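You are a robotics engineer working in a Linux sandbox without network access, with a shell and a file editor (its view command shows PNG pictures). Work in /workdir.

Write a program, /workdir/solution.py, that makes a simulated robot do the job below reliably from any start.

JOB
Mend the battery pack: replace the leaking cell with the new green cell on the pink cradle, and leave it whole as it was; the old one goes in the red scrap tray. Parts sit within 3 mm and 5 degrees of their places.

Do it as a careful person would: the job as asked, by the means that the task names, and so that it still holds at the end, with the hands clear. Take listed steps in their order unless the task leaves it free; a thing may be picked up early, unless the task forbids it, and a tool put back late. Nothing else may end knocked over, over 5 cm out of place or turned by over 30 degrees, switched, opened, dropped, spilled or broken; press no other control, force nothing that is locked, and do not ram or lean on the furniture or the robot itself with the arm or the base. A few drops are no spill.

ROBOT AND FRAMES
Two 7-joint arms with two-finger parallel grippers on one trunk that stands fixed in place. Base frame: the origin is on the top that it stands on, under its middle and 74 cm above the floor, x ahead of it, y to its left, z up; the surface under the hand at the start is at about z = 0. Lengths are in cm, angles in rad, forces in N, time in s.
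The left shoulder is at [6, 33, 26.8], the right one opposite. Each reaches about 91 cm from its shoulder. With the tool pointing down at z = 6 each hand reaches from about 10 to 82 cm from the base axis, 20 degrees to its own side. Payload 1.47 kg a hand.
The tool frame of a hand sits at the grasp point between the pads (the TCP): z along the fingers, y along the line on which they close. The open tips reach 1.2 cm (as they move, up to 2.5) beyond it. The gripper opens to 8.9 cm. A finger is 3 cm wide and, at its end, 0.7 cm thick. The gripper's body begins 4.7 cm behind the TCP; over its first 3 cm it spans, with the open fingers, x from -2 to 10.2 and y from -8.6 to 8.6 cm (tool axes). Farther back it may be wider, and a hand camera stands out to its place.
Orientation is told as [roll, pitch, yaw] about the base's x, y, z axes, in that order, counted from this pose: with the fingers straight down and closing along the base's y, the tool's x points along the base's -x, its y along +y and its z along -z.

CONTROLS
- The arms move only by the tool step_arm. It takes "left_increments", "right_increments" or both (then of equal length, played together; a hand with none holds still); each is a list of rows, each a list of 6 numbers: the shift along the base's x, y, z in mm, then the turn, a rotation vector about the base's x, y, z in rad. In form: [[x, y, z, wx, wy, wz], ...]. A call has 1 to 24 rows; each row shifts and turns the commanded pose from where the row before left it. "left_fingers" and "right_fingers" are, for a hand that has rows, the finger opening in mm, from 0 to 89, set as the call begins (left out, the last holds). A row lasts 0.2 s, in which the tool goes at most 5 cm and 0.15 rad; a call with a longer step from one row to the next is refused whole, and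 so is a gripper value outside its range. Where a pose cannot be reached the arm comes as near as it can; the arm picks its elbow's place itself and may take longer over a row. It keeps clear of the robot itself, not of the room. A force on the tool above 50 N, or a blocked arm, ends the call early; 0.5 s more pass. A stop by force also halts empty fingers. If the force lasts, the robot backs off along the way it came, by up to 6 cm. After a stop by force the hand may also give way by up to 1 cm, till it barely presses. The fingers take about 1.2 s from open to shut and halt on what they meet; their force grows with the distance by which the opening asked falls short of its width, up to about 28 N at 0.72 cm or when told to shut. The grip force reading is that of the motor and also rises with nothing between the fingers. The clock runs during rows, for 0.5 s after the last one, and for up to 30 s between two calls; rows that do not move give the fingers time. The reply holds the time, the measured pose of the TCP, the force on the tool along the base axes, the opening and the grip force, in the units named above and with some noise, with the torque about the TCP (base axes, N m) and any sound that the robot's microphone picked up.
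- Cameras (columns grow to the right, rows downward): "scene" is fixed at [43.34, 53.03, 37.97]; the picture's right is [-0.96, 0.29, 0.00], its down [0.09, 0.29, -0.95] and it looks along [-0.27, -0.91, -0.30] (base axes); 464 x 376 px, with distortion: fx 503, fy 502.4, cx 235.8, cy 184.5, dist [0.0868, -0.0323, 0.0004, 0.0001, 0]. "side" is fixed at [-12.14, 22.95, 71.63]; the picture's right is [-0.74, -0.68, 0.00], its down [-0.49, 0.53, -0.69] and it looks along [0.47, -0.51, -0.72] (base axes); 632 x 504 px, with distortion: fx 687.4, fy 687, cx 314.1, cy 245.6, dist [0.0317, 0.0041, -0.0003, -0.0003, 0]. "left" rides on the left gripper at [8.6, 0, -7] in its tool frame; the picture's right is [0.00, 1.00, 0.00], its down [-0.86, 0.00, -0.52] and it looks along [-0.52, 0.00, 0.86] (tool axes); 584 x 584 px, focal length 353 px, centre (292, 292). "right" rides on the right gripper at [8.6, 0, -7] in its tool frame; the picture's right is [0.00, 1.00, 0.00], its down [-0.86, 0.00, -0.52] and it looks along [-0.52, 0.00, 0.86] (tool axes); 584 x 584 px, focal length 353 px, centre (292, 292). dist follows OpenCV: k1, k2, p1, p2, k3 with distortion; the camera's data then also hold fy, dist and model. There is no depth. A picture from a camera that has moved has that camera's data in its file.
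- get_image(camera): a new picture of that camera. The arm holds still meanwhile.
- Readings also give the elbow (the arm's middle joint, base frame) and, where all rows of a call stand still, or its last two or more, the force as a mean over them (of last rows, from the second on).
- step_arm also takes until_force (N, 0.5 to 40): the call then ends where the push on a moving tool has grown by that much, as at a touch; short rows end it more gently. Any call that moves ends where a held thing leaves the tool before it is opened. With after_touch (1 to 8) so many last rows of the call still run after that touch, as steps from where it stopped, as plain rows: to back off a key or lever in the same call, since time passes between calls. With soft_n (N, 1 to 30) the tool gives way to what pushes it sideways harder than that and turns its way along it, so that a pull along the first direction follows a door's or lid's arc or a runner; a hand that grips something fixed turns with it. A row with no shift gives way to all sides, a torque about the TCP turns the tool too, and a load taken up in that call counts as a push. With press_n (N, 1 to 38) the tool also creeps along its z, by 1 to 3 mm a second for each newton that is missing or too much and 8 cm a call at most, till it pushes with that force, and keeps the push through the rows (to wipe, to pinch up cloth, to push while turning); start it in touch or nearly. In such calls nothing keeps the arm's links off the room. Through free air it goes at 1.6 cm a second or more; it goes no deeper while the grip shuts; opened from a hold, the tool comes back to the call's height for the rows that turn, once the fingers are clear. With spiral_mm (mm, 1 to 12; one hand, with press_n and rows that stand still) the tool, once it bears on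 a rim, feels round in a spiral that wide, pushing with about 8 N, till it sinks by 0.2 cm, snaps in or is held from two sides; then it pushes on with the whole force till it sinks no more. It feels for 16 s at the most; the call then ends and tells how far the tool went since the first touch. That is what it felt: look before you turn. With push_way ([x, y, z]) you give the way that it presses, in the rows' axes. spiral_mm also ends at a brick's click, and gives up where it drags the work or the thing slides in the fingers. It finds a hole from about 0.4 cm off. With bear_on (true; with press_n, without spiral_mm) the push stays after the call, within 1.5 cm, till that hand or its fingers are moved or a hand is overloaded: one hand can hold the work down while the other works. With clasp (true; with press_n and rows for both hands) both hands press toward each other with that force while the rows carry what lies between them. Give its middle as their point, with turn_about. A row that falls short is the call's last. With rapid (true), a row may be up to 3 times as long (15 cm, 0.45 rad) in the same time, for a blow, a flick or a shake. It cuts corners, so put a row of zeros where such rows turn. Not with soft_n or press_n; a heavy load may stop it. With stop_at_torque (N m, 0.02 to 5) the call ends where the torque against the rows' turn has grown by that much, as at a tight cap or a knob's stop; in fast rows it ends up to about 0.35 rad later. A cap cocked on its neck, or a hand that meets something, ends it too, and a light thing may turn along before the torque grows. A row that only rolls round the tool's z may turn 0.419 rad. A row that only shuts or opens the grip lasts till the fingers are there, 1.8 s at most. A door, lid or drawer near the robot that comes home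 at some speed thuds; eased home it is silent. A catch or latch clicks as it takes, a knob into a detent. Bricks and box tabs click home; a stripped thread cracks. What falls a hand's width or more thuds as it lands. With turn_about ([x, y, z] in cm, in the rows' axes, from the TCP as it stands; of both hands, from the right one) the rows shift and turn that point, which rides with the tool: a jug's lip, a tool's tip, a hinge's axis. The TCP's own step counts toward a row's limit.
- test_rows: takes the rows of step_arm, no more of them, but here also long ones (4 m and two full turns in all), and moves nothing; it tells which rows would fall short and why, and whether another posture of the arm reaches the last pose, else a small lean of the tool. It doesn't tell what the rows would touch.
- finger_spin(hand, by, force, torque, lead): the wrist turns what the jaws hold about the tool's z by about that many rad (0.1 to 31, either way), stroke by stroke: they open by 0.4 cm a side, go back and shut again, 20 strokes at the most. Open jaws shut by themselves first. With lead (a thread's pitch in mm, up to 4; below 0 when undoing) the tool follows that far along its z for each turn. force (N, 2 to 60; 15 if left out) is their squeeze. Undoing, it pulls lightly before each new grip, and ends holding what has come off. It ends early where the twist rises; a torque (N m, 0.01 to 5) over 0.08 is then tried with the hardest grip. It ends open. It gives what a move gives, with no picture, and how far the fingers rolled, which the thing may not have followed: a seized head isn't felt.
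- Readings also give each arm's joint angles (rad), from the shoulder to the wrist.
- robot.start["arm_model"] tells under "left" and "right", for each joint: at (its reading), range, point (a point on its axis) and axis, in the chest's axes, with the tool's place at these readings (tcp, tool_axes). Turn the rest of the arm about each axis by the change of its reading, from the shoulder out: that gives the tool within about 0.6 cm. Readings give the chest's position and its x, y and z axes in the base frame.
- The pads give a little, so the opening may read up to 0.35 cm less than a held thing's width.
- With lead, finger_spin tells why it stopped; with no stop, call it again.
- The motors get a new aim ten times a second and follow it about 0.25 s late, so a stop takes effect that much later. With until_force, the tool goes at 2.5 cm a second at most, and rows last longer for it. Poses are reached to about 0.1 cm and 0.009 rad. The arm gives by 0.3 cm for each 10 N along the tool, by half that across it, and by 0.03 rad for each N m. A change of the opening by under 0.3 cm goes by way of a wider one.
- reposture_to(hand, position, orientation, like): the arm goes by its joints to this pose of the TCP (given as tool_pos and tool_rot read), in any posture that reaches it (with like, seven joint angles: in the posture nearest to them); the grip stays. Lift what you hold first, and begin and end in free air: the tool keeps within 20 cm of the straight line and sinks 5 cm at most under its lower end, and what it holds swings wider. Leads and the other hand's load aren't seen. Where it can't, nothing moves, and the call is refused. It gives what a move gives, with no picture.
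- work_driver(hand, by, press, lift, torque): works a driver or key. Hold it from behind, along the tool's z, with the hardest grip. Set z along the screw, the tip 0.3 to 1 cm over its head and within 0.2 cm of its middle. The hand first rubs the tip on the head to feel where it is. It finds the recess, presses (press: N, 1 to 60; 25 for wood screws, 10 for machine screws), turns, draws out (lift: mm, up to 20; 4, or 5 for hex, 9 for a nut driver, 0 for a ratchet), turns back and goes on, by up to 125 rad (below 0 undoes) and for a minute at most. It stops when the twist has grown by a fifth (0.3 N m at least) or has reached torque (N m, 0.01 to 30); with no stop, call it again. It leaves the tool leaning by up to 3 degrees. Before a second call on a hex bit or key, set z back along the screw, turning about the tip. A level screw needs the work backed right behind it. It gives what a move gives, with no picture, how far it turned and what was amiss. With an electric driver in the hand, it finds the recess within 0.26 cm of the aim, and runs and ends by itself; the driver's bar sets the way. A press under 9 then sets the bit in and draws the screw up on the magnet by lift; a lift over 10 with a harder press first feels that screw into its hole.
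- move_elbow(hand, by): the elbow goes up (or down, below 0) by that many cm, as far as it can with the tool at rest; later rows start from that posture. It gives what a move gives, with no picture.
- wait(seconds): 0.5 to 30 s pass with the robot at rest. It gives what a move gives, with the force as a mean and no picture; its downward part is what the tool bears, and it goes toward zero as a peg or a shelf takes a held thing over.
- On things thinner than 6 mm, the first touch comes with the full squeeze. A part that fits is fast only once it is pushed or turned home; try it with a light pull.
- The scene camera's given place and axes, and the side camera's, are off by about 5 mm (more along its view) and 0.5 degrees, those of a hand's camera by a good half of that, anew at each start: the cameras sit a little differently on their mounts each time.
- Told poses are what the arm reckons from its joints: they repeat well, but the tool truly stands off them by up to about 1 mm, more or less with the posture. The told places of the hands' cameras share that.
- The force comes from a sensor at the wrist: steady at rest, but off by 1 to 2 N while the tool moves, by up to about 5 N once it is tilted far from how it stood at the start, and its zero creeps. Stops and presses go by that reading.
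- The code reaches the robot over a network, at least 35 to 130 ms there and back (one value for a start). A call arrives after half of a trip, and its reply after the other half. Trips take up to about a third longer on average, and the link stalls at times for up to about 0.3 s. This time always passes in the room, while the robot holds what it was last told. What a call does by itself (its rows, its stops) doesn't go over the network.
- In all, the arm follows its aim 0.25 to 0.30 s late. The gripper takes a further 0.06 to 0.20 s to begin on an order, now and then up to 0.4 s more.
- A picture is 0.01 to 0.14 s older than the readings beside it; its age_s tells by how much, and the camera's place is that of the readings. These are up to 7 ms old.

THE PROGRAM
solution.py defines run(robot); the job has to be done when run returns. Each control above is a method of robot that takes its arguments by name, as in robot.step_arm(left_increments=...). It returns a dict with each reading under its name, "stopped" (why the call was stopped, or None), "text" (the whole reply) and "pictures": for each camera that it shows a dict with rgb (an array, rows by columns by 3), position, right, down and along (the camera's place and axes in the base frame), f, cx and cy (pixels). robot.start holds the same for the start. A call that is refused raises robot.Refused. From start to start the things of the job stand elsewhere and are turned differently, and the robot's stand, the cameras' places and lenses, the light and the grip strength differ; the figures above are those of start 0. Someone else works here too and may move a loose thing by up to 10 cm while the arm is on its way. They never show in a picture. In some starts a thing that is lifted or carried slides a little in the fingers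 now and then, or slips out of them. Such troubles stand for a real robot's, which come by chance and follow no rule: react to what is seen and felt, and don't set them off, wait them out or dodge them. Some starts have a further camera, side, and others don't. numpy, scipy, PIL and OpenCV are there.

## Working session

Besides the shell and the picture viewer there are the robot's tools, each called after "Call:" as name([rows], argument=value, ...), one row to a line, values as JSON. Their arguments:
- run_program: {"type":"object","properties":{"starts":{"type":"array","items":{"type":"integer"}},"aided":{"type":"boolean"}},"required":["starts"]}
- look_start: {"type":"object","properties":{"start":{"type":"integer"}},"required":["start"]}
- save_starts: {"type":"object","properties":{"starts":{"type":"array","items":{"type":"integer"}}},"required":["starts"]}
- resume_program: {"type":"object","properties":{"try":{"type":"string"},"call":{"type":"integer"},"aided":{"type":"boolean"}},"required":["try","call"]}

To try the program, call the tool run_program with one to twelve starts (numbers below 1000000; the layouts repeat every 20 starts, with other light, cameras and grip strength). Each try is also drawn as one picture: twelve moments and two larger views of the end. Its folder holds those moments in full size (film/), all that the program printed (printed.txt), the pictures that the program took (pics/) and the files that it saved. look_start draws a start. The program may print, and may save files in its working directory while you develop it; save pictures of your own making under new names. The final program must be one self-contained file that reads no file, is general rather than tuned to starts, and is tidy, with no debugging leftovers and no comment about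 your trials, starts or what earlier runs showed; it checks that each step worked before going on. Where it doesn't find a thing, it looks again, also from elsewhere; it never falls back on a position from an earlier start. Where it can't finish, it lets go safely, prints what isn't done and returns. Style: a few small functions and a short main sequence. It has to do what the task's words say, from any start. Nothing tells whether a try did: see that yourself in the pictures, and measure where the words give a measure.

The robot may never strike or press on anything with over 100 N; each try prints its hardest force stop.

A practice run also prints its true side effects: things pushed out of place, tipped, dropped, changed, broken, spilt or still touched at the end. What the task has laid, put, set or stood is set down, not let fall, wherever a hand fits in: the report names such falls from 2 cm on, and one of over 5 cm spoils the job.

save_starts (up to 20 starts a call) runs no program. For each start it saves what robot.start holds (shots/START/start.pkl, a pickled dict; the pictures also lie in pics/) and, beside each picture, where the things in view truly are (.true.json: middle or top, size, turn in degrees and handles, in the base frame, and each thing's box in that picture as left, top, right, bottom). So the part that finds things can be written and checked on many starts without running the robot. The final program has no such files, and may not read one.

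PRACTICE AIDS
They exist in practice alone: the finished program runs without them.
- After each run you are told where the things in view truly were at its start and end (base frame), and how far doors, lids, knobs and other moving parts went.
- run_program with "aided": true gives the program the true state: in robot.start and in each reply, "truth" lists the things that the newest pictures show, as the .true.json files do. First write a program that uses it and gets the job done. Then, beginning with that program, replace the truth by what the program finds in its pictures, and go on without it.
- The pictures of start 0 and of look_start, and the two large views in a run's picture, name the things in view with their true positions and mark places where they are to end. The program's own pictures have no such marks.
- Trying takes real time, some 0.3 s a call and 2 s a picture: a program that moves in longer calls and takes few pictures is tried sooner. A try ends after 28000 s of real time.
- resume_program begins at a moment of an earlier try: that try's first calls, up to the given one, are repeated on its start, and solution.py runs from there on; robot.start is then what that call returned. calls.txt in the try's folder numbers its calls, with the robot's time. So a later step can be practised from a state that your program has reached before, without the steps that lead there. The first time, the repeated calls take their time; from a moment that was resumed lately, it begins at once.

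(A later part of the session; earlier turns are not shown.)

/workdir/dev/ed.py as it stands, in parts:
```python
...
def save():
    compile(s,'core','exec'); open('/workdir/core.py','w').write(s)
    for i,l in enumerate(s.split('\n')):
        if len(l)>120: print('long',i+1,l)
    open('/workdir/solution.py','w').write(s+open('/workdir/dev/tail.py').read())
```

```bash
cd /workdir && sed -n 450,900p solution.py
```

```text
    def height_at(self, points):
        cells = np.clip((points - TABLE[0, 0])[..., :2] / GRID + 0.5, 0, np.subtract(self.heights.shape, 1))
        return self.heights[tuple(np.moveaxis(cells.astype(int), -1, 0))]

    def clear(self, frame, opening, shifts=np.zeros(3)):
        """Whether the gripper and its camera, at this pose, stay off the leaflet and the robot's feet."""
        side = max(opening / 2 + 4.2, 5.2)
        points = apply(frame, [(-10.5, -2, 5), (-10.5, 2, 5), (0, -side, 4), (0, side, 4), (5, 0, 8)])
        return (points[:, 2] > self.height_at(points + shifts[..., None, :]) + 1).all(-1)

    def route(self, target, opening):
        """Stops that lead to a pose, turning where there is room; None if there is no such way."""
        here = self.hand.frame
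        spots = [here, target] + ([] if self.shell.frame is None else [at_height(self.shell.frame, self.safe_height)])
        ways = [[pose(*spot[:3, 3], *numbers(frame)[3:]) for frame in (here, target)] + [target] for spot in spots]
        for stops in [[target]] + ways:
            if all(self.clear(frame, opening) for frame in path([here, *stops])[2:]) and self.hand.reaches(stops):
                return stops
        return None

    def travel(self, *targets, opening=8.9):
        """Go over everything on the table to the first of these poses that can be reached."""
        self.hand.rise(self.safe_height)
        for target in targets:
            stops = self.route(target, self.span if self.held else opening)
            if stops:
                return self.hand.move(*stops, pace=2.0) if self.held else self.hand.move(*stops, opening=opening)
        raise NoWay("there is no clear way for the hand")

    # Looking

    def look(self):
        picture = self.robot.get_image(camera="left")["pictures"]["left"]
        return View(picture, self.hand.frame, self.hand.read("gripper_width"), self.mount, self.white)

    def look_from(self, *targets, opening=8.9):
        self.travel(*targets, opening=opening)
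        self.hand.stay(1)
        return self.look()

    def measure(self, thing, view):
        """Correct a thing's pose from a picture; tell whether it lies flat where it is expected."""
        if thing.askew:
            return False
        z = thing.frame[2, 3]
        fits = [fit(view, thing.model, at_height(thing.frame, level)) for level in thing.levels if abs(level - z) < 0.5]
        share, frame = max(fits, key=lambda each: each[0] + 0.04 * np.isclose(each[1][2, 3], z))
        if share > thing.sure:
            thing.frame = frame
        return share > thing.sure

    def guesses(self, thing, view):
        """Poses to begin a fit from, each with its freedom: flat on the table, in its seat, or askew on something."""
        rest, count = thing.levels[0], 12 if thing is self.new_cell and thing.seat is not None else 4
        yield from ((guess, LYING) for guess in candidates(view, thing, rest, count))
        if thing.seat is not None and self.shell.frame is not None:
            yield self.shell.frame @ thing.seat, LYING
        if thing not in (self.shell, self.tray):
            freedom = TIPPED if thing in (self.new_cell, self.old_cell) else ASKEW
            for z in rest + np.arange(0.6, 3.5):
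                yield from ((guess, freedom) for guess in candidates(view, thing, z, count))

    def credible(self, thing, view, frame):
        """Whether a thing can lie like this, and is not mixed up with print or with another of its kind."""
        twins = [other.frame for other in self.others(thing) if other.model is thing.model]
        if thing is self.new_cell and thing.seat is not None:
            twins = [self.shell.frame @ seat for seat in CELL_SEATS if seat is not thing.seat]
        if self.shell in self.others(thing) and np.all(abs(relative(self.shell.frame, frame)[:3, 3]) < (10, 2.6, 0.91)):
            return False
        if thing.model is CLAMP:
            dull, bright = np.percentile(view.patch(view.cues["white"], frame @ pose(z=thing.top), 1.5, 4.5), (15, 85))
            if dull < max(0.5, 0.7 * bright):
                return False
        on_table = -0.4 < frame[2, 3] - thing.levels[0] < 3.8 and self.height_at(frame[:3, 3]) < 4
        return on_table and frame[2, 2] > 0.75 and not any(in_line(view, thing, frame, twin) for twin in twins)

    def spot(self, thing, view):
        """Find a thing anywhere in a picture; tell whether it is there."""
        found = []
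        for guess, freedom in self.guesses(thing, view):
            share, frame = fit(view, thing.model, guess, freedom)
            if share > thing.sure and self.credible(thing, view, frame):
                found.append((share + 0.06 * (freedom is LYING), frame))
        if found:
            frame = max(found, key=lambda each: each[0])[1]
            turned = thing.reversible and thing.frame is not None and apart(frame, thing.frame)[1] > np.pi / 2
            thing.frame = frame @ HALF_TURN if turned else frame
            self.measure(thing, view)
        return bool(found)

    def search(self, thing):
        """Look over the whole table for a thing, from one place after another."""
        lookouts = LOOKOUTS
        if thing.frame is not None:
            lookouts = lookouts + [pose(*thing.frame[:2, 3], 14, yaw=yaw) for yaw in np.arange(4) * np.pi / 2]
        for lookout in lookouts:
            with suppress(NoWay):
                view = self.look_from(lookout)
                if self.spot(thing, view):
                    return view
        raise Trouble(f"the {thing.name} is nowhere to be seen")

    def locate(self, thing, holds):
        """Bring the hand over one of a thing's holds and measure its pose from there; search for it if it is gone."""
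        for _ in range(5):
            expected = thing.frame
            overs = [at_height(flat(expected, 0) @ hold, CARRY + 3 * thing.askew) for hold in holds]
            view = self.look_from(*overs, opening=thing.width + 1.4)
            if self.measure(thing, view) or (thing is not self.shell and self.spot(thing, view)):
                if near(thing.frame, expected, 0.5, 0.15):
                    return view
            elif self.held:
                self.lay_down()
                self.search(thing)
                break
            else:
                self.search(thing)
        raise Trouble(f"the {thing.name} is not where it was")

    def locate_shell(self):
        return self.locate(self.shell, [pose(-4.8), pose(-2)])

    def calibrate(self):
        """Find the closed pack, and learn from its label how the camera sits and what white looks like."""
        view = self.search(self.lid)
        ends = [flat(self.lid.frame, 0) @ turn for turn in (np.eye(4), HALF_TURN)]
        self.shell.frame = max(ends, key=lambda end: view.patch(view.cues["warm"], end @ CONNECTOR, 3, 3).mean())
        tint = np.percentile(view.patch(view.rgb, self.lid.frame @ pose(z=self.lid.top), 12, 3), 90, axis=(0, 1))
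        self.white, view.rgb = self.white * tint, view.rgb / tint.astype(np.float32)
        self.heights = map_table(view, self.shell.frame)[2]
        views = [self.look_from(self.shell.frame @ pose(x, y, z, yaw=yaw)) for x, y, z, yaw in
                 ((-2.5, 0, 9, 0), (3, -3, 14, 0), (0, -3, 10, np.pi / 2), (2, 0, 8, np.pi))]
        guess, spread, state = self.shell.frame @ self.lid.seat, np.r_[[0.3] * 3, [0.006] * 3, 1, 1, 0.05], np.zeros(9)

        def lid_at(values):
            *mount, x, y, yaw = values * spread
            for each in views:
                each.mount = self.mount @ pose(*mount)
            return guess @ pose(x, y, yaw=yaw)

        def errors(values):
            lid = lid_at(values)
            return np.concatenate([edge_errors(*pair, lid) for pair in zip(views, matches)] + [values])

        for reach in (30, 16, 8, 4, 3):
            matches = [match_edges(each, LID, lid_at(state), reach) for each in views]
            state = least_squares(errors, state, loss="soft_l1", f_scale=reach / 5).x
        if min(share_found(*pair, lid_at(state)) for pair in zip(views, matches)) < 0.6:
            raise Trouble("the pictures of the pack do not agree")
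        self.lid.frame, self.mount = lid_at(state), views[0].mount
        self.shell.frame = self.found_at = at_height(self.lid.frame, 0)

    def survey(self):
        """Map where the table is bare and what stands high on it."""
        maps = [map_table(self.look_from(lookout), self.shell.frame) for lookout in LOOKOUTS[:3]]
        mat, table, self.heights = np.max(maps, axis=0)
        self.mat = mat > 0
        self.taken = ndimage.binary_opening(mat + table == 0, iterations=2) | (self.heights > 0) & ~self.mat

    def free_spot(self, tried):
        """A bare place nearby to lay the held part aside, with room for the hand."""
        thing = self.held
        taken, kept = self.taken | tried, np.zeros_like(self.taken)
        for other in self.others(thing):
            taken |= footprint(other, other.frame, 0.3)
            kept |= footprint(other, other.frame, fingers=True)
        handy = (np.abs(distance_from(LEFT_SHOULDER) - 46) < 18) & (TABLE[..., 0] > 5)
        for foot in ROBOT_FEET:
            handy &= distance_from(foot) > 14
        unwanted = self.mat if thing is self.lid else ~self.mat * (2 if thing.model is CLAMP else 0)
        places = []
        for turn in (0, np.pi / 2, -np.pi / 2, np.pi):
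            lying = pose(z=thing.levels[0], yaw=numbers(self.shell.frame @ thing.seat)[5] + turn)
            fits = handy & ~overlaps(taken, thing, lying, True) & ~overlaps(kept, thing, lying, False)
            fits &= self.clear(self.tool_for(lying), self.span + 1.4, TABLE)
            margin = np.minimum(GRID * ndimage.distance_transform_edt(fits), 1.5)
            cost = distance_from(self.hand.frame[:, 3]) - 3 * margin + 8 * unwanted + 2 * abs(turn) + 1e3 * ~fits
            places.append((cost.min(), pose(*TABLE.reshape(-1, 3)[cost.argmin()]) @ lying))
        cost, place = min(places, key=lambda each: each[0])
        if cost > 100:
            raise Trouble(f"there is no room to lay the {thing.name} aside")
        return place

    def find_leak(self):
        """Find the one cell in the open pack that is brown instead of green, and note where the parts sit."""
        self.locate_shell()
        for x in (-1, -4, 2):
            view = self.look_from(self.shell.frame @ pose(x, z=12))
            brown = view.cues["warm"] - view.cues["green"]
            rust = [view.patch(brown, self.shell.frame @ seat @ pose(z=0.8), 3, 0.6).mean() for seat in CELL_SEATS]
            if max(rust) > 0:
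                self.old_cell.seat = self.new_cell.seat = CELL_SEATS[np.argmax(rust)]
                for part in (self.board, *self.clamps, self.old_cell):
                    part.frame = self.shell.frame @ part.seat
                return
        raise Trouble("no leaking cell is to be seen")

    def scrapped(self):
        """Find the tray; tell whether the brown cell shows in it."""
        view = self.search(self.tray)
        brown = view.patch(view.cues["warm"] - view.cues["red"], self.tray.frame @ pose(z=1.8), 11, 8) > 0
        return brown.mean() > 0.05

    # Handling

    def pinch(self, thing, hold, span):
        """Lower the fingers beside a thing and close them; tell whether they hold it."""
        grasp = thing.frame @ hold
        if not near(at_height(self.hand.frame, grasp[2, 3]), grasp, 0.6, 0.2):
            self.travel(grasp @ pose(z=5), opening=span + 1.4)
        if not self.route(grasp, span + 0.8):
            raise NoWay("there is no room for the hand")
        self.hand.move(grasp @ pose(z=2), opening=span + 0.8)
        self.hand.feel(grasp, force=4)
        x, _, z, _, pitch, _ = numbers(relative(self.hand.frame, grasp))
        if -z < thing.play / 2:
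            self.hand.stay(opening=span - 1.3)
            self.held, self.span, self.in_hand = thing, span, pose(x, z=z, pitch=pitch) @ np.linalg.inv(hold)
            if self.holding():
                self.in_hand = self.seen_in_hand()[1]
                return True
            self.release(thing.frame)
        return False

    def pick(self, thing, turned=False):
        """Take a thing in the first way that works; tell whether that is a plain hold on a thing lying flat."""
        holds, spans = zip(*thing.holds(turned))
        for number, (hold, span) in enumerate(zip(holds, spans)):
            self.locate(thing, holds)
            with suppress(NoWay):
                if self.pinch(thing, hold, span):
                    return number < 2 and not thing.askew
                thing.frame = pose(z=0.01) @ thing.frame  # no longer known to lie flat
        raise Trouble(f"the fingers cannot get at the {thing.name}")

    def grip(self, thing):
        if not self.pick(thing, turned=thing.seat[0, 0] < 0):
            raise Trouble(f"the {thing.name} lay awkwardly and has to be taken anew")

    def holding(self):
        gone = "left the tool" in (self.hand.reply["stopped"] or "")
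        return self.held is not None and abs(self.hand.read("gripper_width") - self.span) < 0.25 and not gone

    def seen_in_hand(self):
        view = self.look()
        share, frame = fit(view, self.held.model, view.tool @ self.in_hand, HELD)
        return share, relative(view.tool, frame)

    def check_hold(self):
        share, in_hand = self.seen_in_hand()
        if not (self.holding() and share > 0.25 and near(in_hand, self.in_hand, 0.08, 1)):
            raise Trouble(f"the {self.held.name} has slid in the fingers")

    def tool_for(self, goal):
        return goal @ np.linalg.inv(self.in_hand)

    def carry_to(self, goal):
        self.travel(at_height(self.tool_for(goal), self.safe_height))

    def touch_down(self, goal):
        """Lower the held part till it bears; give how far over its goal that is."""
        z = self.tool_for(goal)[2, 3]
        if not (self.hand.lower(z - 0.7) and self.holding()):
            raise Trouble(f"the {self.held.name} did not come to rest")
        return self.hand.frame[2, 3] - z

    def insert(self):
        """Bring the held part over its seat, and feel with light touches till it goes in."""
        part = self.held
        goals = [self.shell.frame @ pose(x, y) @ part.seat for x, y in PROBES]
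        self.carry_to(goals[0])
        if not self.hand.lower(self.tool_for(goals[0])[2, 3] + part.depth + 0.25):
            for goal in goals:
                self.hand.settle(pose(z=part.depth + 0.25) @ self.tool_for(goal))
                self.check_hold()
                if self.touch_down(goal) < 0.25:
                    part.frame = self.shell.frame @ part.seat
                    return
        raise Trouble(f"the {part.name} does not go into its place")

    def lay_down(self):
        """Lay the held part on the table, at another place if something is in the way."""
        part, tried = self.held, False
        self.carry_to(flat(self.hand.frame @ self.in_hand, 0))
        for slack in (0.9, part.play + 0.3, part.play + 0.3, part.play + 0.9):
            spot = self.free_spot(tried)
            with suppress(NoWay):
                self.carry_to(spot)
                if self.touch_down(spot) < slack:
                    return self.release(spot)
            tried |= distance_from(spot[:, 3]) < 1
        raise Trouble(f"the {part.name} cannot be laid aside")

    def release(self, frame):
        self.held.frame, self.held = frame, None
        self.hand.stay(opening=self.span + 0.7)
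        self.hand.rise()

    def free_hand(self):
        """After a failed step: lay down what is still held, or note where it was lost, and lift the hand."""
        for _ in range(2):
            if self.holding():
                with suppress(Trouble):
                    self.lay_down()
        if self.holding():
            self.hand.lower(self.held.grasp - 0.5)
        if self.held:
            self.release(self.hand.frame @ self.in_hand)
        self.hand.rise(CARRY + 3)


# ------------------------------------------------------------------ the steps of the job

def make_room(bench):
    bench.hand.move(at_height(bench.hand.frame, 33), pose(32, -2, 33))
    if not near(bench.helper.frame, PARK, 10, np.pi):
        bench.helper.move(pose(34, -29, 38), opening=0)
    for posture in (SHOULDER_AHEAD, SHOULDER_BACK):
        bench.helper.reposture(PARK, posture)


@contextmanager
def shell_held_down(bench):
    """Press the right hand's shut fingers on the connector, leaning away from that arm's own foot."""
    helper, tip = bench.helper, (bench.shell.frame @ CONNECTOR)[:3, 3]
    lean = np.clip((34 - np.linalg.norm(tip[:2] - ROBOT_FEET[1])) / 32, 0, 0.7)
    contact = pose(*tip, roll=lean, yaw=numbers(bench.shell.frame)[5]) @ pose(z=finger_reach(0))
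    try:
        helper.reposture(pose(y=-1, z=8) @ contact, REACHING_DOWN)
        helper.move(pose(z=1.4) @ contact)
        if not helper.lower(contact[2, 3] - 0.4, force=4):
            raise Trouble("the connector is not under the right hand")
        helper.stay(5, press_n=15, bear_on=True, push_way=[0, 0, -1])
        yield
    finally:
        if helper.frame[2, 3] < CARRY:
            helper.move(pose(y=-0.3, z=1.5) @ helper.frame, pose(y=-2, z=8) @ helper.frame)
        helper.reposture(PARK, SHOULDER_BACK)


def open_pack(bench):
    hand, lid = bench.hand, bench.lid
    empty = hand.load()
    bench.pick(lid, turned=True)
    lid.levels = (0, lid.seat[2, 3])
    if near(lid.frame, flat(lid.frame, 0) @ lid.seat, 0.3, 0.05):
        bench.shell.frame = flat(lid.frame, 0)
        try:
            with shell_held_down(bench):
                hand.step([[0, 0, 1.5, 0, 0, 0]] * 9)
            if hand.load() > empty + PACK_WEIGHT / 2:
                raise Trouble("the lid did not come off")
        except (Trouble, bench.robot.Refused):
            hand.lower(bench.tool_for(lid.frame)[2, 3])
            bench.release(lid.frame)
            raise
    bench.lay_down()


def lay_aside(bench, part):
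    bench.pick(part)
    bench.lay_down()


def scrap(bench):
    if bench.scrapped():
        return
    cell = bench.old_cell
    bench.grip(cell)
    bench.hand.rise()
    tools = [pose(yaw=np.pi / 2), pose(roll=0.25, yaw=np.pi), pose(roll=0.45, yaw=np.pi), pose(roll=-0.45)]
    goals = [pose(*bench.tray.frame[:2, 3], 1.3, *numbers(tool @ bench.in_hand)[3:]) for tool in tools]
    goal = next((goal for goal in goals if bench.route(bench.tool_for(goal), cell.width)), goals[0])
    bench.travel(pose(z=3) @ bench.tool_for(goal))
    if bench.touch_down(goal) > 0.8:
        raise Trouble("the leaking cell does not go into the tray")
    bench.release(flat(goal, goal[2, 3]))
    if not bench.scrapped():
        raise Trouble("the leaking cell is not in the tray")


def install(bench, part):
    if part is bench.new_cell:
        bench.locate_shell()  # so that no cell of the pack is taken for the new one
    bench.grip(part)
    bench.locate_shell()
    bench.insert()
    bench.release(part.frame)
    view = bench.locate_shell()
    if not (bench.measure(part, view) and near(part.frame, bench.shell.frame @ part.seat, 0.3, 0.08)):
        raise Trouble(f"the {part.name} does not sit in its place")


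def close_pack(bench):
    hand, lid = bench.hand, bench.lid
    if not lid.askew:
        bench.locate_shell()
    empty = hand.load()
    bench.grip(lid)
    if not near(lid.frame, bench.shell.frame @ lid.seat, 0.8, np.pi):
        bench.insert()
    home = hand.frame
    hand.stay(8, press_n=20)
    snapped = "snap" in hand.reply["text"]
    hand.step([[0, 0, 4, 0, 0, 0]] * 4)
    hand.settle(pose(z=0.7) @ home)
    if hand.load() < empty + PACK_WEIGHT / 2 and not snapped:
        raise Trouble("the lid does not snap in")
    if near(bench.shell.frame, bench.found_at, 1.5, 0.15):
        hand.feel(bench.found_at @ relative(bench.shell.frame, hand.frame))
    hand.lower(home[2, 3] - 0.4, force=PACK_WEIGHT + 1)
    bench.release(lid.frame)


def attempt(bench, step, *arguments):
    """Carry out a step, freeing the hand and beginning it anew after a setback; tell whether it worked."""
    for _ in range(7):
        try:
            step(bench, *arguments)
            return True
        except (Trouble, bench.robot.Refused) as trouble:
            print(f"Setback: {trouble}")
        with suppress(Trouble, bench.robot.Refused):
            bench.free_hand()
    return False


def run(robot):
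    bench = Bench(robot)
    covers = [bench.board, *bench.clamps]
    steps = [("make room for the left arm", make_room),
             ("find the pack", Bench.calibrate),
             ("find the new cell", Bench.search, bench.new_cell),
             ("look over the table", Bench.survey),
             ("open the pack", open_pack),
             ("find the leaking cell", Bench.find_leak),
             *((f"take out the {part.name}", lay_aside, part) for part in covers),
             ("put the leaking cell in the scrap tray", scrap),
             *((f"put in the {part.name}", install, part) for part in [bench.new_cell, *covers[::-1]]),
             ("close the pack", close_pack)]
    while steps and attempt(bench, *steps[0][1:]):
        steps.pop(0)
    attempt(bench, Bench.travel, LOOKOUTS[0])
    print("Not done: " + "; ".join(step[0] for step in steps) if steps else "The pack is mended.")
```

View /workdir/runs/025_start20919/film.png

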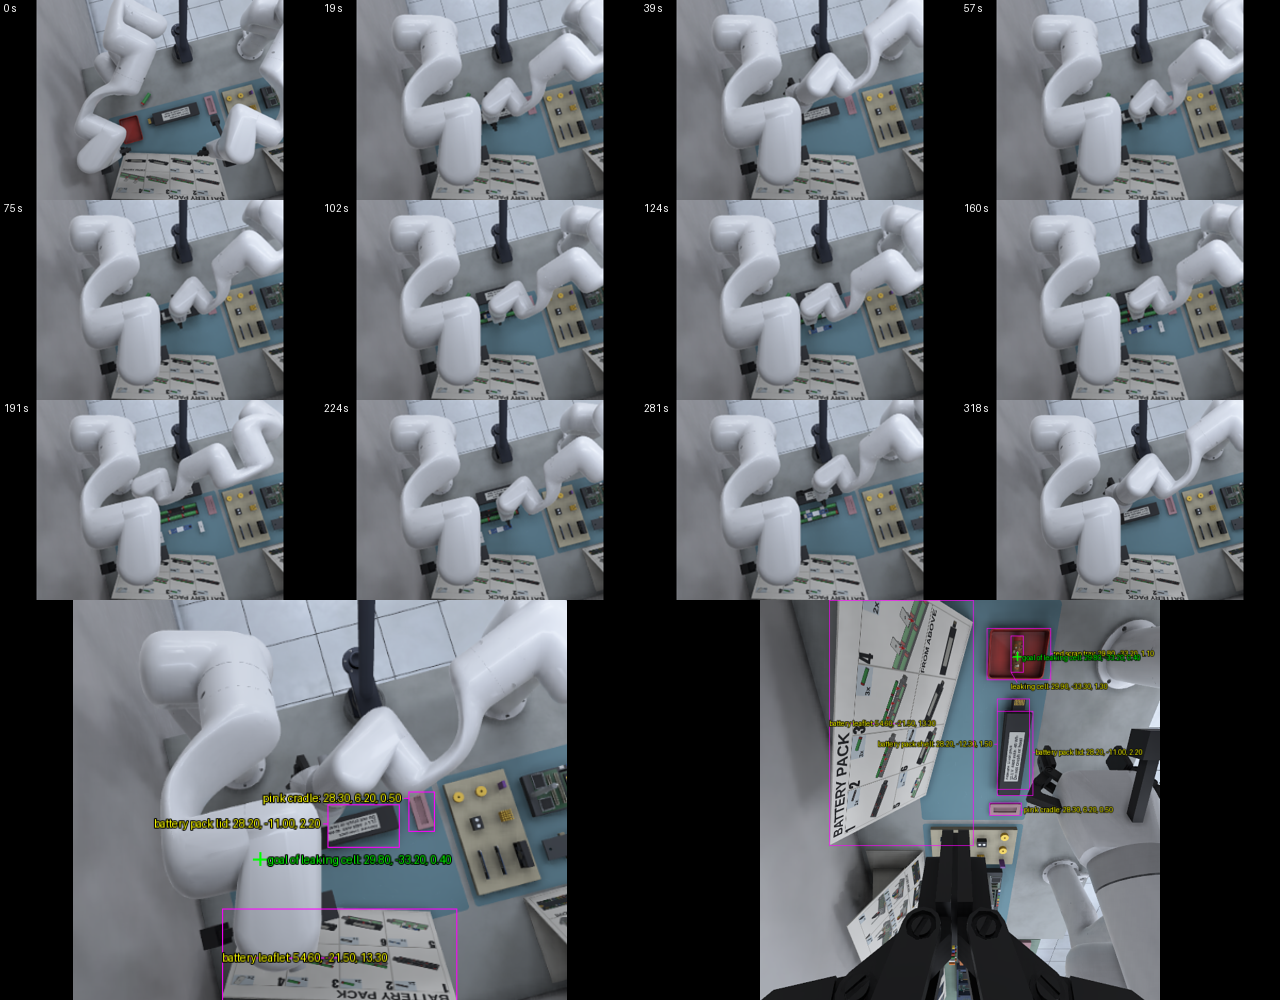

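```bash
cd /workdir && mkdir -p /tmp/v && python3 - <<'E'
from PIL import Image
import glob
fs=sorted(glob.glob('runs/025_start20919/pics/*_left.png'))[-7:-1]
W=Image.new('RGB',(584*3,584*2))
for i,f in enumerate(fs): W.paste(Image.open(f),(584*(i%3),584*(i//3)))
W.save('/tmp/v/last20919.png'); print(fs)
E
```

```text
['runs/025_start20919/pics/282_left.png', 'runs/025_start20919/pics/289_left.png', 'runs/025_start20919/pics/293_left.png', 'runs/025_start20919/pics/299_left.png', 'runs/025_start20919/pics/304_left.png', 'runs/025_start20919/pics/314_left.png']
```

View /tmp/v/last20919.png

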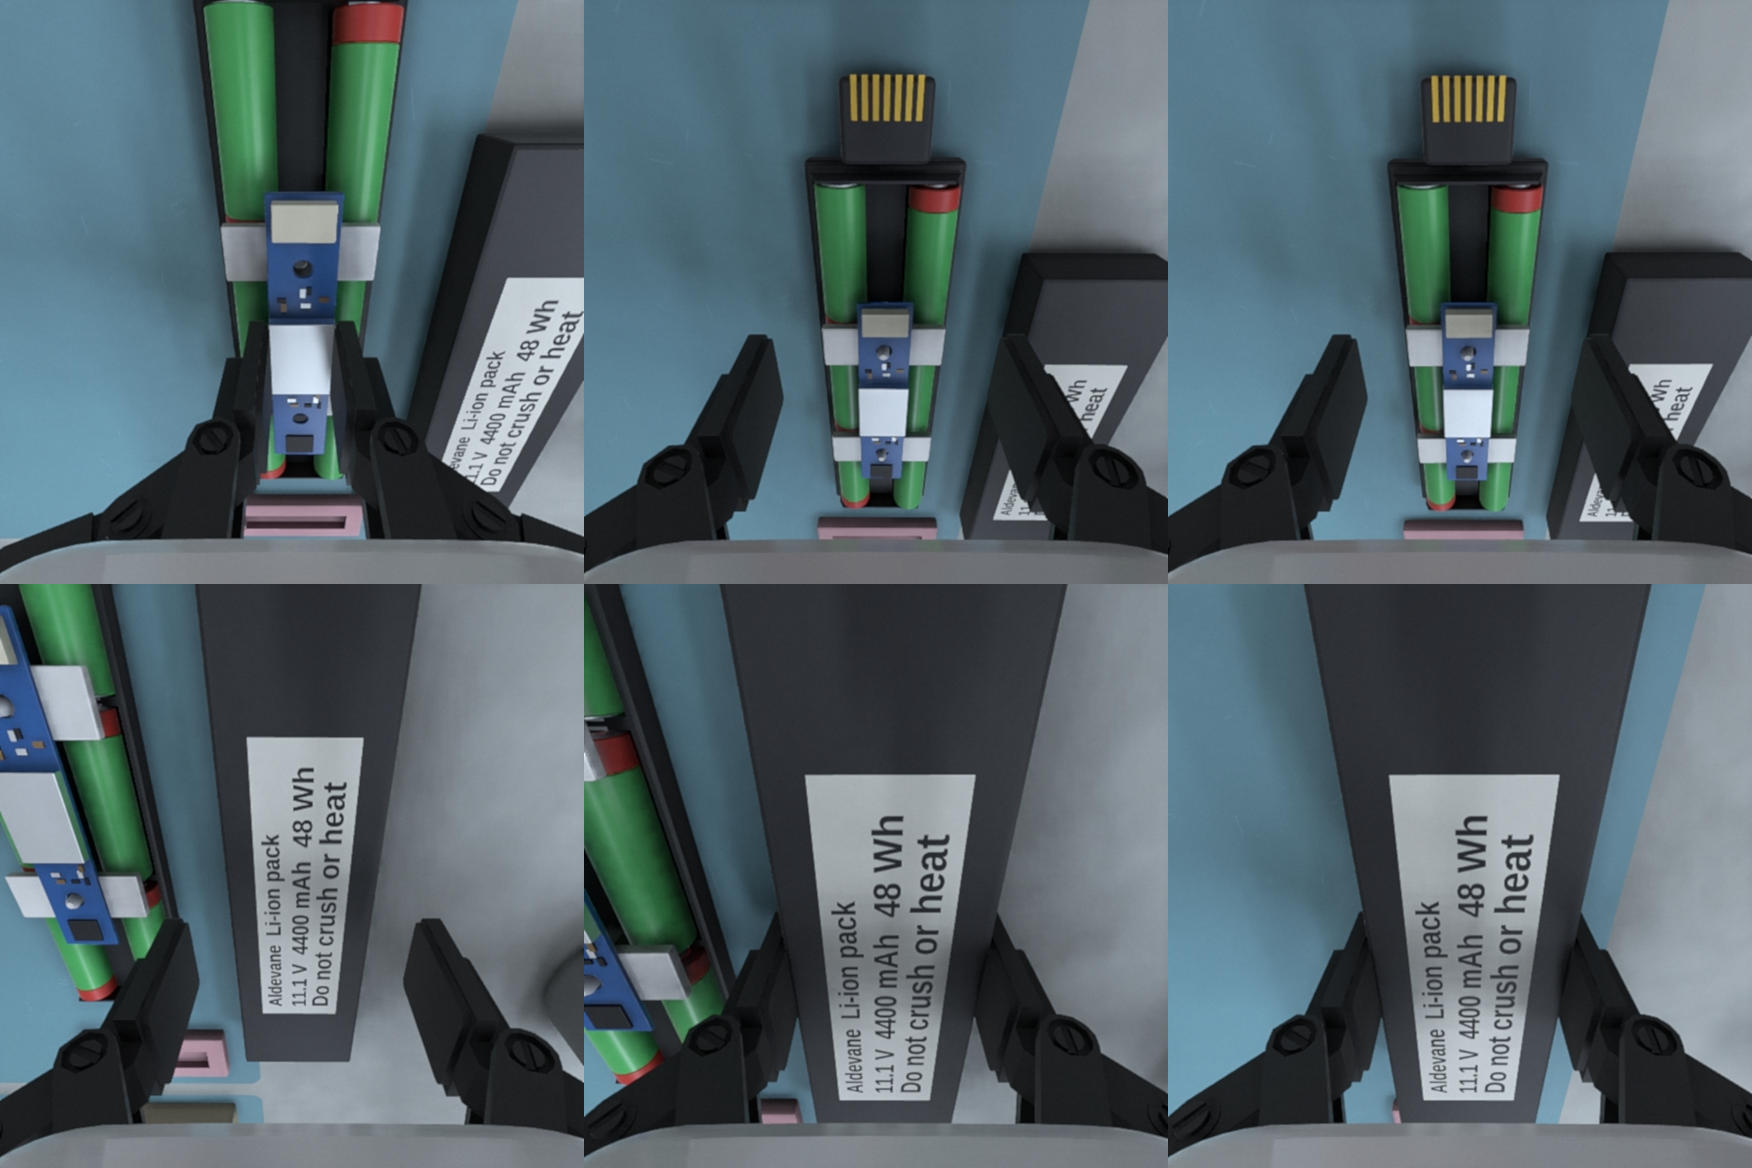

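Call:
run_program(starts=[310020,420041,530062,640083,750104,860125,970146,180167,290188,300209])

```text
start 310020: the program ran to its end; ended at 324 s after 290 calls; force stops 0; side effects: none; picture: runs/026_start310020/film.png
truly, at the start (base frame, cm): green cell middle [14.9, -15.3, 0.9], turned -109.0 degrees; battery pack lid middle [28.3, -11.0, 2.2], turned -90.0 degrees; scrap top [29.8, -33.2, 0.4], turned 0.0 degrees; red scrap tray middle [29.8, -33.2, 1.1], turned 0.0 degrees; battery leaflet middle [56.3, -23.2, 13.3], turned -87.0 degrees; copier memory module middle [44.3, 15.9, 2.3], turned -90.0 degrees; copier memory module middle [44.3, 19.9, 2.3], turned -90.0 degrees; black power module middle [34.8, 17.4, 2.7], turned -90.0 degrees; pink cradle middle [28.3, 6.2, 0.5], turned 0.0 degrees; battery pack shell middle [28.3, -12.3, 1.5], turned -90.0 degrees; square case fan middle [44.3, 24.9, 3.4], turned -90.0 degrees; parts rack middle [37.3, 20.4, 0.9], turned -90.0 degrees; knurled thumb nut middle [27.8, 15.2, 2.4], turned 90.0 degrees; gold heat sink middle [34.8, 24.4, 2.8], turned -90.0 degrees; knurled thumb nut middle [27.8, 20.7, 2.4], turned 90.0 degrees; purple boot stick middle [27.8, 25.4, 3.3], turned -90.0 degrees
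truly, at the end (base frame, cm): green cell middle [26.7, -11.1, 1.2], turned -89.0 degrees; battery pack lid middle [28.4, -11.1, 2.2], turned -89.0 degrees; leaking cell middle [29.9, -33.0, 1.3], turned -90.0 degrees; scrap top [29.8, -33.2, 0.4], turned 0.0 degrees; battery pack shell middle [28.4, -12.4, 1.5], turned -89.0 degrees; red scrap tray middle [29.8, -33.2, 1.1], turned 0.0 degrees; battery leaflet middle [56.3, -23.2, 13.3], turned -87.0 degrees; pink cradle middle [28.3, 6.2, 0.5], turned 0.0 degrees
The pack is mended.

start 420041: the program ran to its end; ended at 326 s after 295 calls; force stops 0; side effects: none; picture: runs/026_start420041/film.png
truly, at the start (base frame, cm): green cell middle [30.2, -19.1, 0.9], turned 145.0 degrees; battery pack lid middle [18.3, -16.0, 2.2], turned -90.0 degrees; scrap top [19.8, -38.2, 0.4], turned 0.0 degrees; battery leaflet middle [47.2, -24.5, 13.3], turned -91.0 degrees; red scrap tray middle [19.8, -38.2, 1.1], turned 0.0 degrees; copier memory module middle [34.3, 10.9, 2.3], turned -90.0 degrees; copier memory module middle [34.3, 14.9, 2.3], turned -90.0 degrees; square case fan middle [34.3, 19.9, 3.4], turned -90.0 degrees; black power module middle [24.8, 12.4, 2.7], turned -90.0 degrees; battery pack shell middle [18.3, -17.3, 1.5], turned -90.0 degrees; parts rack middle [27.3, 15.4, 0.9], turned -90.0 degrees; pink cradle middle [18.3, 1.2, 0.5], turned 0.0 degrees; knurled thumb nut middle [17.8, 10.2, 2.4], turned 90.0 degrees
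truly, at the end (base frame, cm): green cell middle [16.6, -16.0, 1.2], turned -91.0 degrees; battery pack lid middle [18.3, -16.0, 2.2], turned -91.0 degrees; leaking cell middle [19.9, -38.4, 1.3], turned 0.0 degrees; scrap top [19.8, -38.2, 0.4], turned 0.0 degrees; battery pack shell middle [18.3, -17.3, 1.5], turned -90.0 degrees; battery leaflet middle [47.2, -24.5, 13.3], turned -91.0 degrees; red scrap tray middle [19.8, -38.2, 1.1], turned 0.0 degrees; pink cradle middle [18.3, 1.2, 0.5], turned 0.0 degrees; knurled thumb nut middle [17.8, 10.2, 2.4], turned 90.0 degrees; copier memory module middle [34.3, 10.9, 2.3], turned -90.0 degrees; black power module middle [24.8, 12.4, 2.7], turned -90.0 degrees
The pack is mended.

start 530062: the program ran to its end; ended at 439 s after 377 calls; force stops 0; side effects: none; picture: runs/026_start530062/film.png
truly, at the start (base frame, cm): green cell middle [13.7, -15.0, 0.9], turned -147.0 degrees; battery pack lid middle [28.3, -11.0, 2.2], turned -90.0 degrees; scrap top [38.5, -19.0, 0.4], turned -79.0 degrees; copier memory module middle [44.3, 15.9, 2.3], turned -90.0 degrees; copier memory module middle [44.3, 19.9, 2.3], turned -90.0 degrees; battery leaflet middle [56.4, -16.6, 13.3], turned -88.0 degrees; square case fan middle [44.3, 24.9, 3.4], turned -90.0 degrees; parts rack middle [37.3, 20.4, 0.9], turned -90.0 degrees; pink cradle middle [28.3, 6.2, 0.5], turned 0.0 degrees; knurled thumb nut middle [27.8, 15.2, 2.4], turned 90.0 degrees; gold heat sink middle [34.8, 24.4, 2.8], turned -90.0 degrees; red scrap tray middle [38.5, -19.0, 1.1], turned -79.0 degrees; battery pack shell middle [28.3, -12.3, 1.5], turned -90.0 degrees; copier leaflet middle [63.5, 44.0, 13.3], turned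 -90.0 degrees; top bar middle [44.8, 44.0, 1.5], turned -90.0 degrees
truly, at the end (base frame, cm): green cell middle [26.7, -11.0, 1.2], turned -90.0 degrees; battery pack lid middle [28.4, -11.0, 2.2], turned -90.0 degrees; leaking cell middle [39.1, -19.2, 1.3], turned -90.0 degrees; scrap top [39.1, -19.0, 0.4], turned -84.0 degrees; battery pack shell middle [28.4, -12.3, 1.5], turned -90.0 degrees; red scrap tray middle [39.1, -19.0, 1.1], turned -84.0 degrees; battery leaflet middle [56.4, -16.6, 13.3], turned -88.0 degrees; pink cradle middle [28.3, 6.2, 0.5], turned 0.0 degrees; knurled thumb nut middle [27.8, 15.2, 2.4], turned 90.0 degrees
Setback: the left hand did not get where it should: stopped in row 8 (left hand): the held thing left the tool; the commanded pose is now the measured one
Setback: the leaking cell lay awkwardly and has to be taken anew
The pack is mended.

start 640083: the program ran to its end; ended at 423 s after 374 calls; force stops 0; side effects: none; picture: runs/026_start640083/film.png
truly, at the start (base frame, cm): green cell middle [25.3, -27.5, 0.9], turned 119.0 degrees; battery pack lid middle [18.3, -16.0, 2.2], turned -90.0 degrees; scrap top [19.8, -38.2, 0.4], turned 0.0 degrees; red scrap tray middle [19.8, -38.2, 1.1], turned 0.0 degrees; battery leaflet middle [46.2, -23.1, 13.3], turned -71.0 degrees; battery pack shell middle [18.3, -17.3, 1.5], turned -90.0 degrees; copier memory module middle [34.3, 10.9, 2.3], turned -90.0 degrees; copier memory module middle [34.3, 14.9, 2.3], turned -90.0 degrees; square case fan middle [34.3, 19.9, 3.4], turned -90.0 degrees; parts rack middle [27.3, 15.4, 0.9], turned -90.0 degrees; pink cradle middle [18.3, 1.2, 0.5], turned 0.0 degrees; knurled thumb nut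 middle [17.8, 10.2, 2.4], turned 90.0 degrees; knurled thumb nut middle [17.8, 15.7, 2.4], turned 90.0 degrees; purple boot stick middle [17.8, 20.4, 3.3], turned -90.0 degrees
truly, at the end (base frame, cm): battery pack lid middle [18.3, -16.2, 2.2], turned -90.0 degrees; leaking cell middle [19.9, -38.3, 1.3], turned 0.0 degrees; scrap top [19.8, -38.2, 0.4], turned 0.0 degrees; battery leaflet middle [46.2, -23.1, 13.3], turned -71.0 degrees; battery pack shell middle [18.4, -17.5, 1.5], turned -90.0 degrees; red scrap tray middle [19.8, -38.2, 1.1], turned 0.0 degrees; pink cradle middle [18.3, 1.2, 0.5], turned 0.0 degrees; knurled thumb nut middle [17.8, 10.2, 2.4], turned 90.0 degrees; copier memory module middle [34.3, 10.9, 2.3], turned -90.0 degrees; black power module middle [24.8, 12.4, 2.7], turned -90.0 degrees
Setback: the second cell clamp has slid in the fingers
Setback: the guard board has slid in the fingers
Setback: the guard board lay awkwardly and has to be taken anew
The pack is mended.

start 750104: the program ran to its end; ended at 358 s after 303 calls; force stops 0; side effects: none; picture: runs/026_start750104/film.png
truly, at the start (base frame, cm): green cell middle [36.6, -10.4, 0.9], turned 134.0 degrees; battery pack lid middle [28.3, -11.0, 2.2], turned -90.0 degrees; scrap top [29.8, -33.2, 0.4], turned 0.0 degrees; red scrap tray middle [29.8, -33.2, 1.1], turned 0.0 degrees; battery leaflet middle [53.9, -17.1, 13.3], turned -87.0 degrees; copier memory module middle [44.3, 15.9, 2.3], turned -90.0 degrees; battery pack shell middle [28.3, -12.3, 1.5], turned -90.0 degrees; copier memory module middle [44.3, 19.9, 2.3], turned -90.0 degrees; black power module middle [34.8, 17.4, 2.7], turned -90.0 degrees; pink cradle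 middle [28.3, 6.2, 0.5], turned 0.0 degrees; square case fan middle [44.3, 24.9, 3.4], turned -90.0 degrees; knurled thumb nut middle [27.8, 15.2, 2.4], turned 90.0 degrees; parts rack middle [37.3, 20.4, 0.9], turned -90.0 degrees; gold heat sink middle [34.8, 24.4, 2.8], turned -90.0 degrees
truly, at the end (base frame, cm): green cell middle [26.7, -11.1, 1.2], turned -90.0 degrees; battery pack lid middle [28.3, -11.0, 2.2], turned -90.0 degrees; leaking cell middle [29.9, -33.3, 1.3], turned -90.0 degrees; scrap top [29.8, -33.2, 0.4], turned 0.0 degrees; battery pack shell middle [28.3, -12.3, 1.5], turned -90.0 degrees; red scrap tray middle [29.8, -33.2, 1.1], turned 0.0 degrees; battery leaflet middle [53.9, -17.1, 13.3], turned -87.0 degrees; pink cradle middle [28.3, 6.2, 0.5], turned 0.0 degrees
The pack is mended.

start 860125: the program ran to its end; ended at 345 s after 302 calls; force stops 0; side effects: none; picture: runs/026_start860125/film.png
truly, at the start (base frame, cm): green cell middle [17.2, -3.6, 0.9], turned 176.0 degrees; battery pack lid middle [28.3, -11.0, 2.2], turned -90.0 degrees; scrap top [39.4, -19.3, 0.4], turned 113.0 degrees; battery leaflet middle [59.8, -12.1, 13.3], turned -93.0 degrees; copier memory module middle [44.3, 15.9, 2.3], turned -90.0 degrees; red scrap tray middle [39.4, -19.3, 1.1], turned 113.0 degrees; copier memory module middle [44.3, 19.9, 2.3], turned -90.0 degrees; battery pack shell middle [28.3, -12.3, 1.5], turned -90.0 degrees; black power module middle [34.8, 17.4, 2.7], turned -90.0 degrees; square case fan middle [44.3, 24.9, 3.4], turned -90.0 degrees; pink cradle middle [28.3, 6.2, 0.5], turned 0.0 degrees; parts rack middle [37.3, 20.4, 0.9], turned -90.0 degrees; knurled thumb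 nut middle [27.8, 15.2, 2.4], turned 90.0 degrees; gold heat sink middle [34.8, 24.4, 2.8], turned -90.0 degrees; knurled thumb nut middle [27.8, 20.7, 2.4], turned 90.0 degrees; purple boot stick middle [27.8, 25.4, 3.3], turned -90.0 degrees
truly, at the end (base frame, cm): green cell middle [26.6, -11.0, 1.2], turned -90.0 degrees; battery pack lid middle [28.3, -11.0, 2.2], turned -90.0 degrees; leaking cell middle [39.4, -19.2, 1.3], turned -90.0 degrees; scrap top [39.4, -19.3, 0.4], turned 113.0 degrees; battery pack shell middle [28.3, -12.3, 1.5], turned -90.0 degrees; red scrap tray middle [39.4, -19.3, 1.1], turned 113.0 degrees; pink cradle middle [28.3, 6.2, 0.5], turned 0.0 degrees; battery leaflet middle [59.8, -12.1, 13.3], turned -93.0 degrees; knurled thumb nut middle [27.8, 15.2, 2.4], turned 90.0 degrees
The pack is mended.

start 970146: the program ran to its end; ended at 351 s after 299 calls; force stops 0; side effects: none; picture: runs/026_start970146/film.png
truly, at the start (base frame, cm): green cell middle [28.4, -27.5, 0.9], turned 165.0 degrees; battery pack lid middle [18.3, -16.0, 2.2], turned -90.0 degrees; scrap top [19.8, -38.2, 0.4], turned 0.0 degrees; battery leaflet middle [48.4, -19.1, 13.3], turned -90.0 degrees; copier memory module middle [34.3, 10.9, 2.3], turned -90.0 degrees; copier memory module middle [34.3, 14.9, 2.3], turned -90.0 degrees; black power module middle [24.8, 12.4, 2.7], turned -90.0 degrees; pink cradle middle [18.3, 1.2, 0.5], turned 0.0 degrees; square case fan middle [34.3, 19.9, 3.4], turned -90.0 degrees; parts rack middle [27.3, 15.4, 0.9], turned -90.0 degrees; battery pack shell middle [18.3, -17.3, 1.5], turned -90.0 degrees; knurled thumb nut middle [17.8, 10.2, 2.4], turned 90.0 degrees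; red scrap tray middle [19.8, -38.2, 1.1], turned 0.0 degrees; gold heat sink middle [24.8, 19.4, 2.8], turned -90.0 degrees; knurled thumb nut middle [17.8, 15.7, 2.4], turned 90.0 degrees; purple boot stick middle [17.8, 20.4, 3.3], turned -90.0 degrees
truly, at the end (base frame, cm): green cell middle [16.7, -16.1, 1.2], turned -90.0 degrees; battery pack lid middle [18.3, -16.0, 2.2], turned -90.0 degrees; leaking cell middle [19.8, -38.3, 1.3], turned 0.0 degrees; scrap top [19.8, -38.2, 0.4], turned 0.0 degrees; battery pack shell middle [18.3, -17.3, 1.5], turned -90.0 degrees; battery leaflet middle [48.4, -19.1, 13.3], turned -90.0 degrees; red scrap tray middle [19.8, -38.2, 1.1], turned 0.0 degrees; pink cradle middle [18.3, 1.2, 0.5], turned 0.0 degrees; knurled thumb nut middle [17.8, 10.2, 2.4], turned 90.0 degrees; copier memory module middle [34.3, 10.9, 2.3], turned -90.0 degrees; black power module middle [24.8, 12.4, 2.7], turned -90.0 degrees
The pack is mended.

start 180167: the program ran to its end; ended at 329 s after 304 calls; force stops 0; side effects: none; picture: runs/026_start180167/film.png
truly, at the start (base frame, cm): green cell middle [40.7, -11.1, 0.9], turned -113.0 degrees; battery pack lid middle [28.3, -16.0, 2.2], turned -90.0 degrees; scrap top [38.3, -24.0, 0.4], turned -98.0 degrees; battery leaflet middle [57.3, -16.4, 13.3], turned -90.0 degrees; red scrap tray middle [38.3, -24.0, 1.1], turned -98.0 degrees; copier memory module middle [44.3, 10.9, 2.3], turned -90.0 degrees; battery pack shell middle [28.3, -17.3, 1.5], turned -90.0 degrees; pink cradle middle [28.3, 1.2, 0.5], turned 0.0 degrees; black power module middle [34.8, 12.4, 2.7], turned -90.0 degrees; copier memory module middle [44.3, 14.9, 2.3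], turned -90.0 degrees; knurled thumb nut middle [27.8, 10.2, 2.4], turned 90.0 degrees; parts rack middle [37.3, 15.4, 0.9], turned -90.0 degrees; square case fan middle [44.3, 19.9, 3.4], turned -90.0 degrees; gold heat sink middle [34.8, 19.4, 2.8], turned -90.0 degrees; knurled thumb nut middle [27.8, 15.7, 2.4], turned 90.0 degrees; purple boot stick middle [27.8, 20.4, 3.3], turned -90.0 degrees
truly, at the end (base frame, cm): green cell middle [26.6, -16.1, 1.2], turned -90.0 degrees; battery pack lid middle [28.4, -16.0, 2.2], turned -90.0 degrees; leaking cell middle [38.3, -24.0, 1.3], turned -90.0 degrees; scrap top [38.3, -24.0, 0.4], turned -98.0 degrees; battery pack shell middle [28.4, -17.3, 1.5], turned -90.0 degrees; red scrap tray middle [38.3, -24.0, 1.1], turned -98.0 degrees; pink cradle middle [28.3, 1.2, 0.5], turned 0.0 degrees; battery leaflet middle [57.3, -16.4, 13.3], turned -90.0 degrees; knurled thumb nut middle [27.8, 10.2, 2.4], turned 90.0 degrees; black power module middle [34.8, 12.4, 2.7], turned -90.0 degrees
The pack is mended.

start 290188: the program ran to its end; ended at 331 s after 295 calls; force stops 0; side effects: none; picture: runs/026_start290188/film.png
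truly, at the start (base frame, cm): green cell middle [35.2, -14.1, 0.9], turned -157.0 degrees; battery pack lid middle [23.3, -11.0, 2.2], turned -90.0 degrees; scrap top [24.8, -33.2, 0.4], turned 0.0 degrees; battery leaflet middle [54.0, -16.1, 13.3], turned -101.0 degrees; copier memory module middle [39.3, 15.9, 2.3], turned -90.0 degrees; battery pack shell middle [23.3, -12.3, 1.5], turned -90.0 degrees; red scrap tray middle [24.8, -33.2, 1.1], turned 0.0 degrees; pink cradle middle [23.3, 6.2, 0.5], turned 0.0 degrees; copier memory module middle [39.3, 19.9, 2.3], turned -90.0 degrees; knurled thumb nut middle [22.8, 15.2, 2.4], turned 90.0 degrees; parts rack middle [32.3, 20.4, 0.9], turned -90.0 degrees; square case fan middle [39.3, 24.9, 3.4], turned -90.0 degrees
truly, at the end (base frame, cm): green cell middle [21.6, -11.0, 1.2], turned -90.0 degrees; battery pack lid middle [23.2, -10.9, 2.2], turned -90.0 degrees; leaking cell middle [24.8, -33.1, 1.3], turned -90.0 degrees; scrap top [24.8, -33.2, 0.4], turned 0.0 degrees; battery pack shell middle [23.2, -12.2, 1.5], turned -90.0 degrees; red scrap tray middle [24.8, -33.2, 1.1], turned 0.0 degrees; battery leaflet middle [54.0, -16.1, 13.3], turned -101.0 degrees; pink cradle middle [23.3, 6.2, 0.5], turned 0.0 degrees; knurled thumb nut middle [22.8, 15.2, 2.4], turned 90.0 degrees
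The pack is mended.

start 300209: the program ran to its end; ended at 414 s after 381 calls; force stops 0; side effects: none; picture: runs/026_start300209/film.png
truly, at the start (base frame, cm): green cell middle [8.8, -9.9, 0.9], turned 23.0 degrees; battery pack lid middle [18.3, -16.0, 2.2], turned -90.0 degrees; scrap top [19.8, -38.2, 0.4], turned 0.0 degrees; red scrap tray middle [19.8, -38.2, 1.1], turned 0.0 degrees; battery leaflet middle [44.7, -22.0, 13.3], turned -74.0 degrees; battery pack shell middle [18.3, -17.3, 1.5], turned -90.0 degrees; copier memory module middle [34.3, 10.9, 2.3], turned -90.0 degrees; copier memory module middle [34.3, 14.9, 2.3], turned -90.0 degrees; black power module middle [24.8, 12.4, 2.7], turned -90.0 degrees; square case fan middle [34.3, 19.9, 3.4], turned -90.0 degrees; pink cradle middle [18.3, 1.2, 0.5], turned 0.0 degrees; parts rack middle [27.3, 15.4, 0.9], turned -90.0 degrees; knurled thumb nut middle [17.8, 10.2, 2.4], turned 90.0 degrees; knurled thumb nut middle [17.8, 15.7, 2.4], turned 90.0 degrees
truly, at the end (base frame, cm): green cell middle [16.6, -16.1, 1.2], turned -90.0 degrees; battery pack lid middle [18.3, -16.1, 2.2], turned -90.0 degrees; leaking cell middle [19.9, -38.3, 1.3], turned 0.0 degrees; scrap top [19.8, -38.2, 0.4], turned 0.0 degrees; battery leaflet middle [44.7, -22.0, 13.3], turned -74.0 degrees; battery pack shell middle [18.3, -17.4, 1.5], turned -90.0 degrees; red scrap tray middle [19.8, -38.2, 1.1], turned 0.0 degrees; pink cradle middle [18.3, 1.2, 0.5], turned 0.0 degrees; knurled thumb nut middle [17.8, 10.2, 2.4], turned 90.0 degrees; copier memory module middle [34.3, 10.9, 2.3], turned -90.0 degrees; black power module middle [24.8, 12.4, 2.7], turned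 -90.0 degrees
Setback: the guard board lay awkwardly and has to be taken anew
The pack is mended.
```

```bash
cd /workdir && python3 - <<'E'
from PIL import Image, ImageDraw
import glob, json
runs=sorted(glob.glob('runs/026_*'))
W=Image.new('RGB',(300*5,500*2))
for i,r in enumerate(runs):
    fs=sorted(glob.glob(r+'/pics/*_left.png'))
    # the last picture with the shell from the locate_shell pose, before the lid is taken
    pick=fs[-5]
    im=Image.open(pick).crop((142,40,442,540))
    ImageDraw.Draw(im).text((4,4),r[-6:]+' '+pick[-12:-9],fill=(255,255,0))
    W.paste(im,(300*(i%5),500*(i//5)))
W.save('/tmp/v/prelid026.png')
E
head -5 runs/026_start530062/calls.txt | cut -c1-250; grep -n -i "stopped\|left the" runs/026_start530062/calls.txt | cut -c1-200 | head -30; ls runs/026_start530062/pics | grep left.png | tr '\n' ' '; echo; ls runs/026_start300209/pics | grep left.png | tr '\n' ' '
```

```text
1 2.6 s step_arm
2 3.9 s step_arm
3 6.0 s reposture_to
4 10.4 s reposture_to
5 10.5 s test_rows
000_left.png 010_left.png 015_left.png 019_left.png 024_left.png 028_left.png 035_left.png 039_left.png 044_left.png 049_left.png 056_left.png 062_left.png 089_left.png 093_left.png 098_left.png 104_left.png 117_left.png 123_left.png 137_left.png 143_left.png 156_left.png 161_left.png 166_left.png 177_left.png 182_left.png 186_left.png 195_left.png 206_left.png 217_left.png 225_left.png 241_left.png 245_left.png 250_left.png 262_left.png 266_left.png 271_left.png 276_left.png 281_left.png 290_left.png 297_left.png 301_left.png 307_left.png 312_left.png 316_left.png 324_left.png 328_left.png 333_left.png 338_left.png 342_left.png 350_left.png 354_left.png 359_left.png 364_left.png 369_left.png 376_left.png 380_left.png 385_left.png 390_left.png 397_left.png 403_left.png 
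000_left.png 010_left.png 015_left.png 019_left.png 024_left.png 028_left.png 035_left.png 040_left.png 044_left.png 049_left.png 053_left.png 060_left.png 066_left.png 092_left.png 096_left.png 101_left.png 107_left.png 121_left.png 126_left.png 140_left.png 146_left.png 159_left.png 164_left.png 169_left.png 186_left.png 190_left.png 194_left.png 200_left.png 205_left.png 214_left.png 222_left.png 226_left.png 231_left.png 237_left.png 243_left.png 251_left.png 255_left.png 260_left.png 266_left.png 270_left.png 278_left.png 282_left.png 293_left.png 298_left.png 302_left.png 307_left.png 311_left.png 315_left.png 319_left.png 323_left.png 327_left.png 331_left.png 337_left.png 341_left.png 349_left.png 364_left.png 369_left.png 375_left.png 379_left.png 386_left.png 390_left.png 395_left.png 401_left.png 406_left.png 
```

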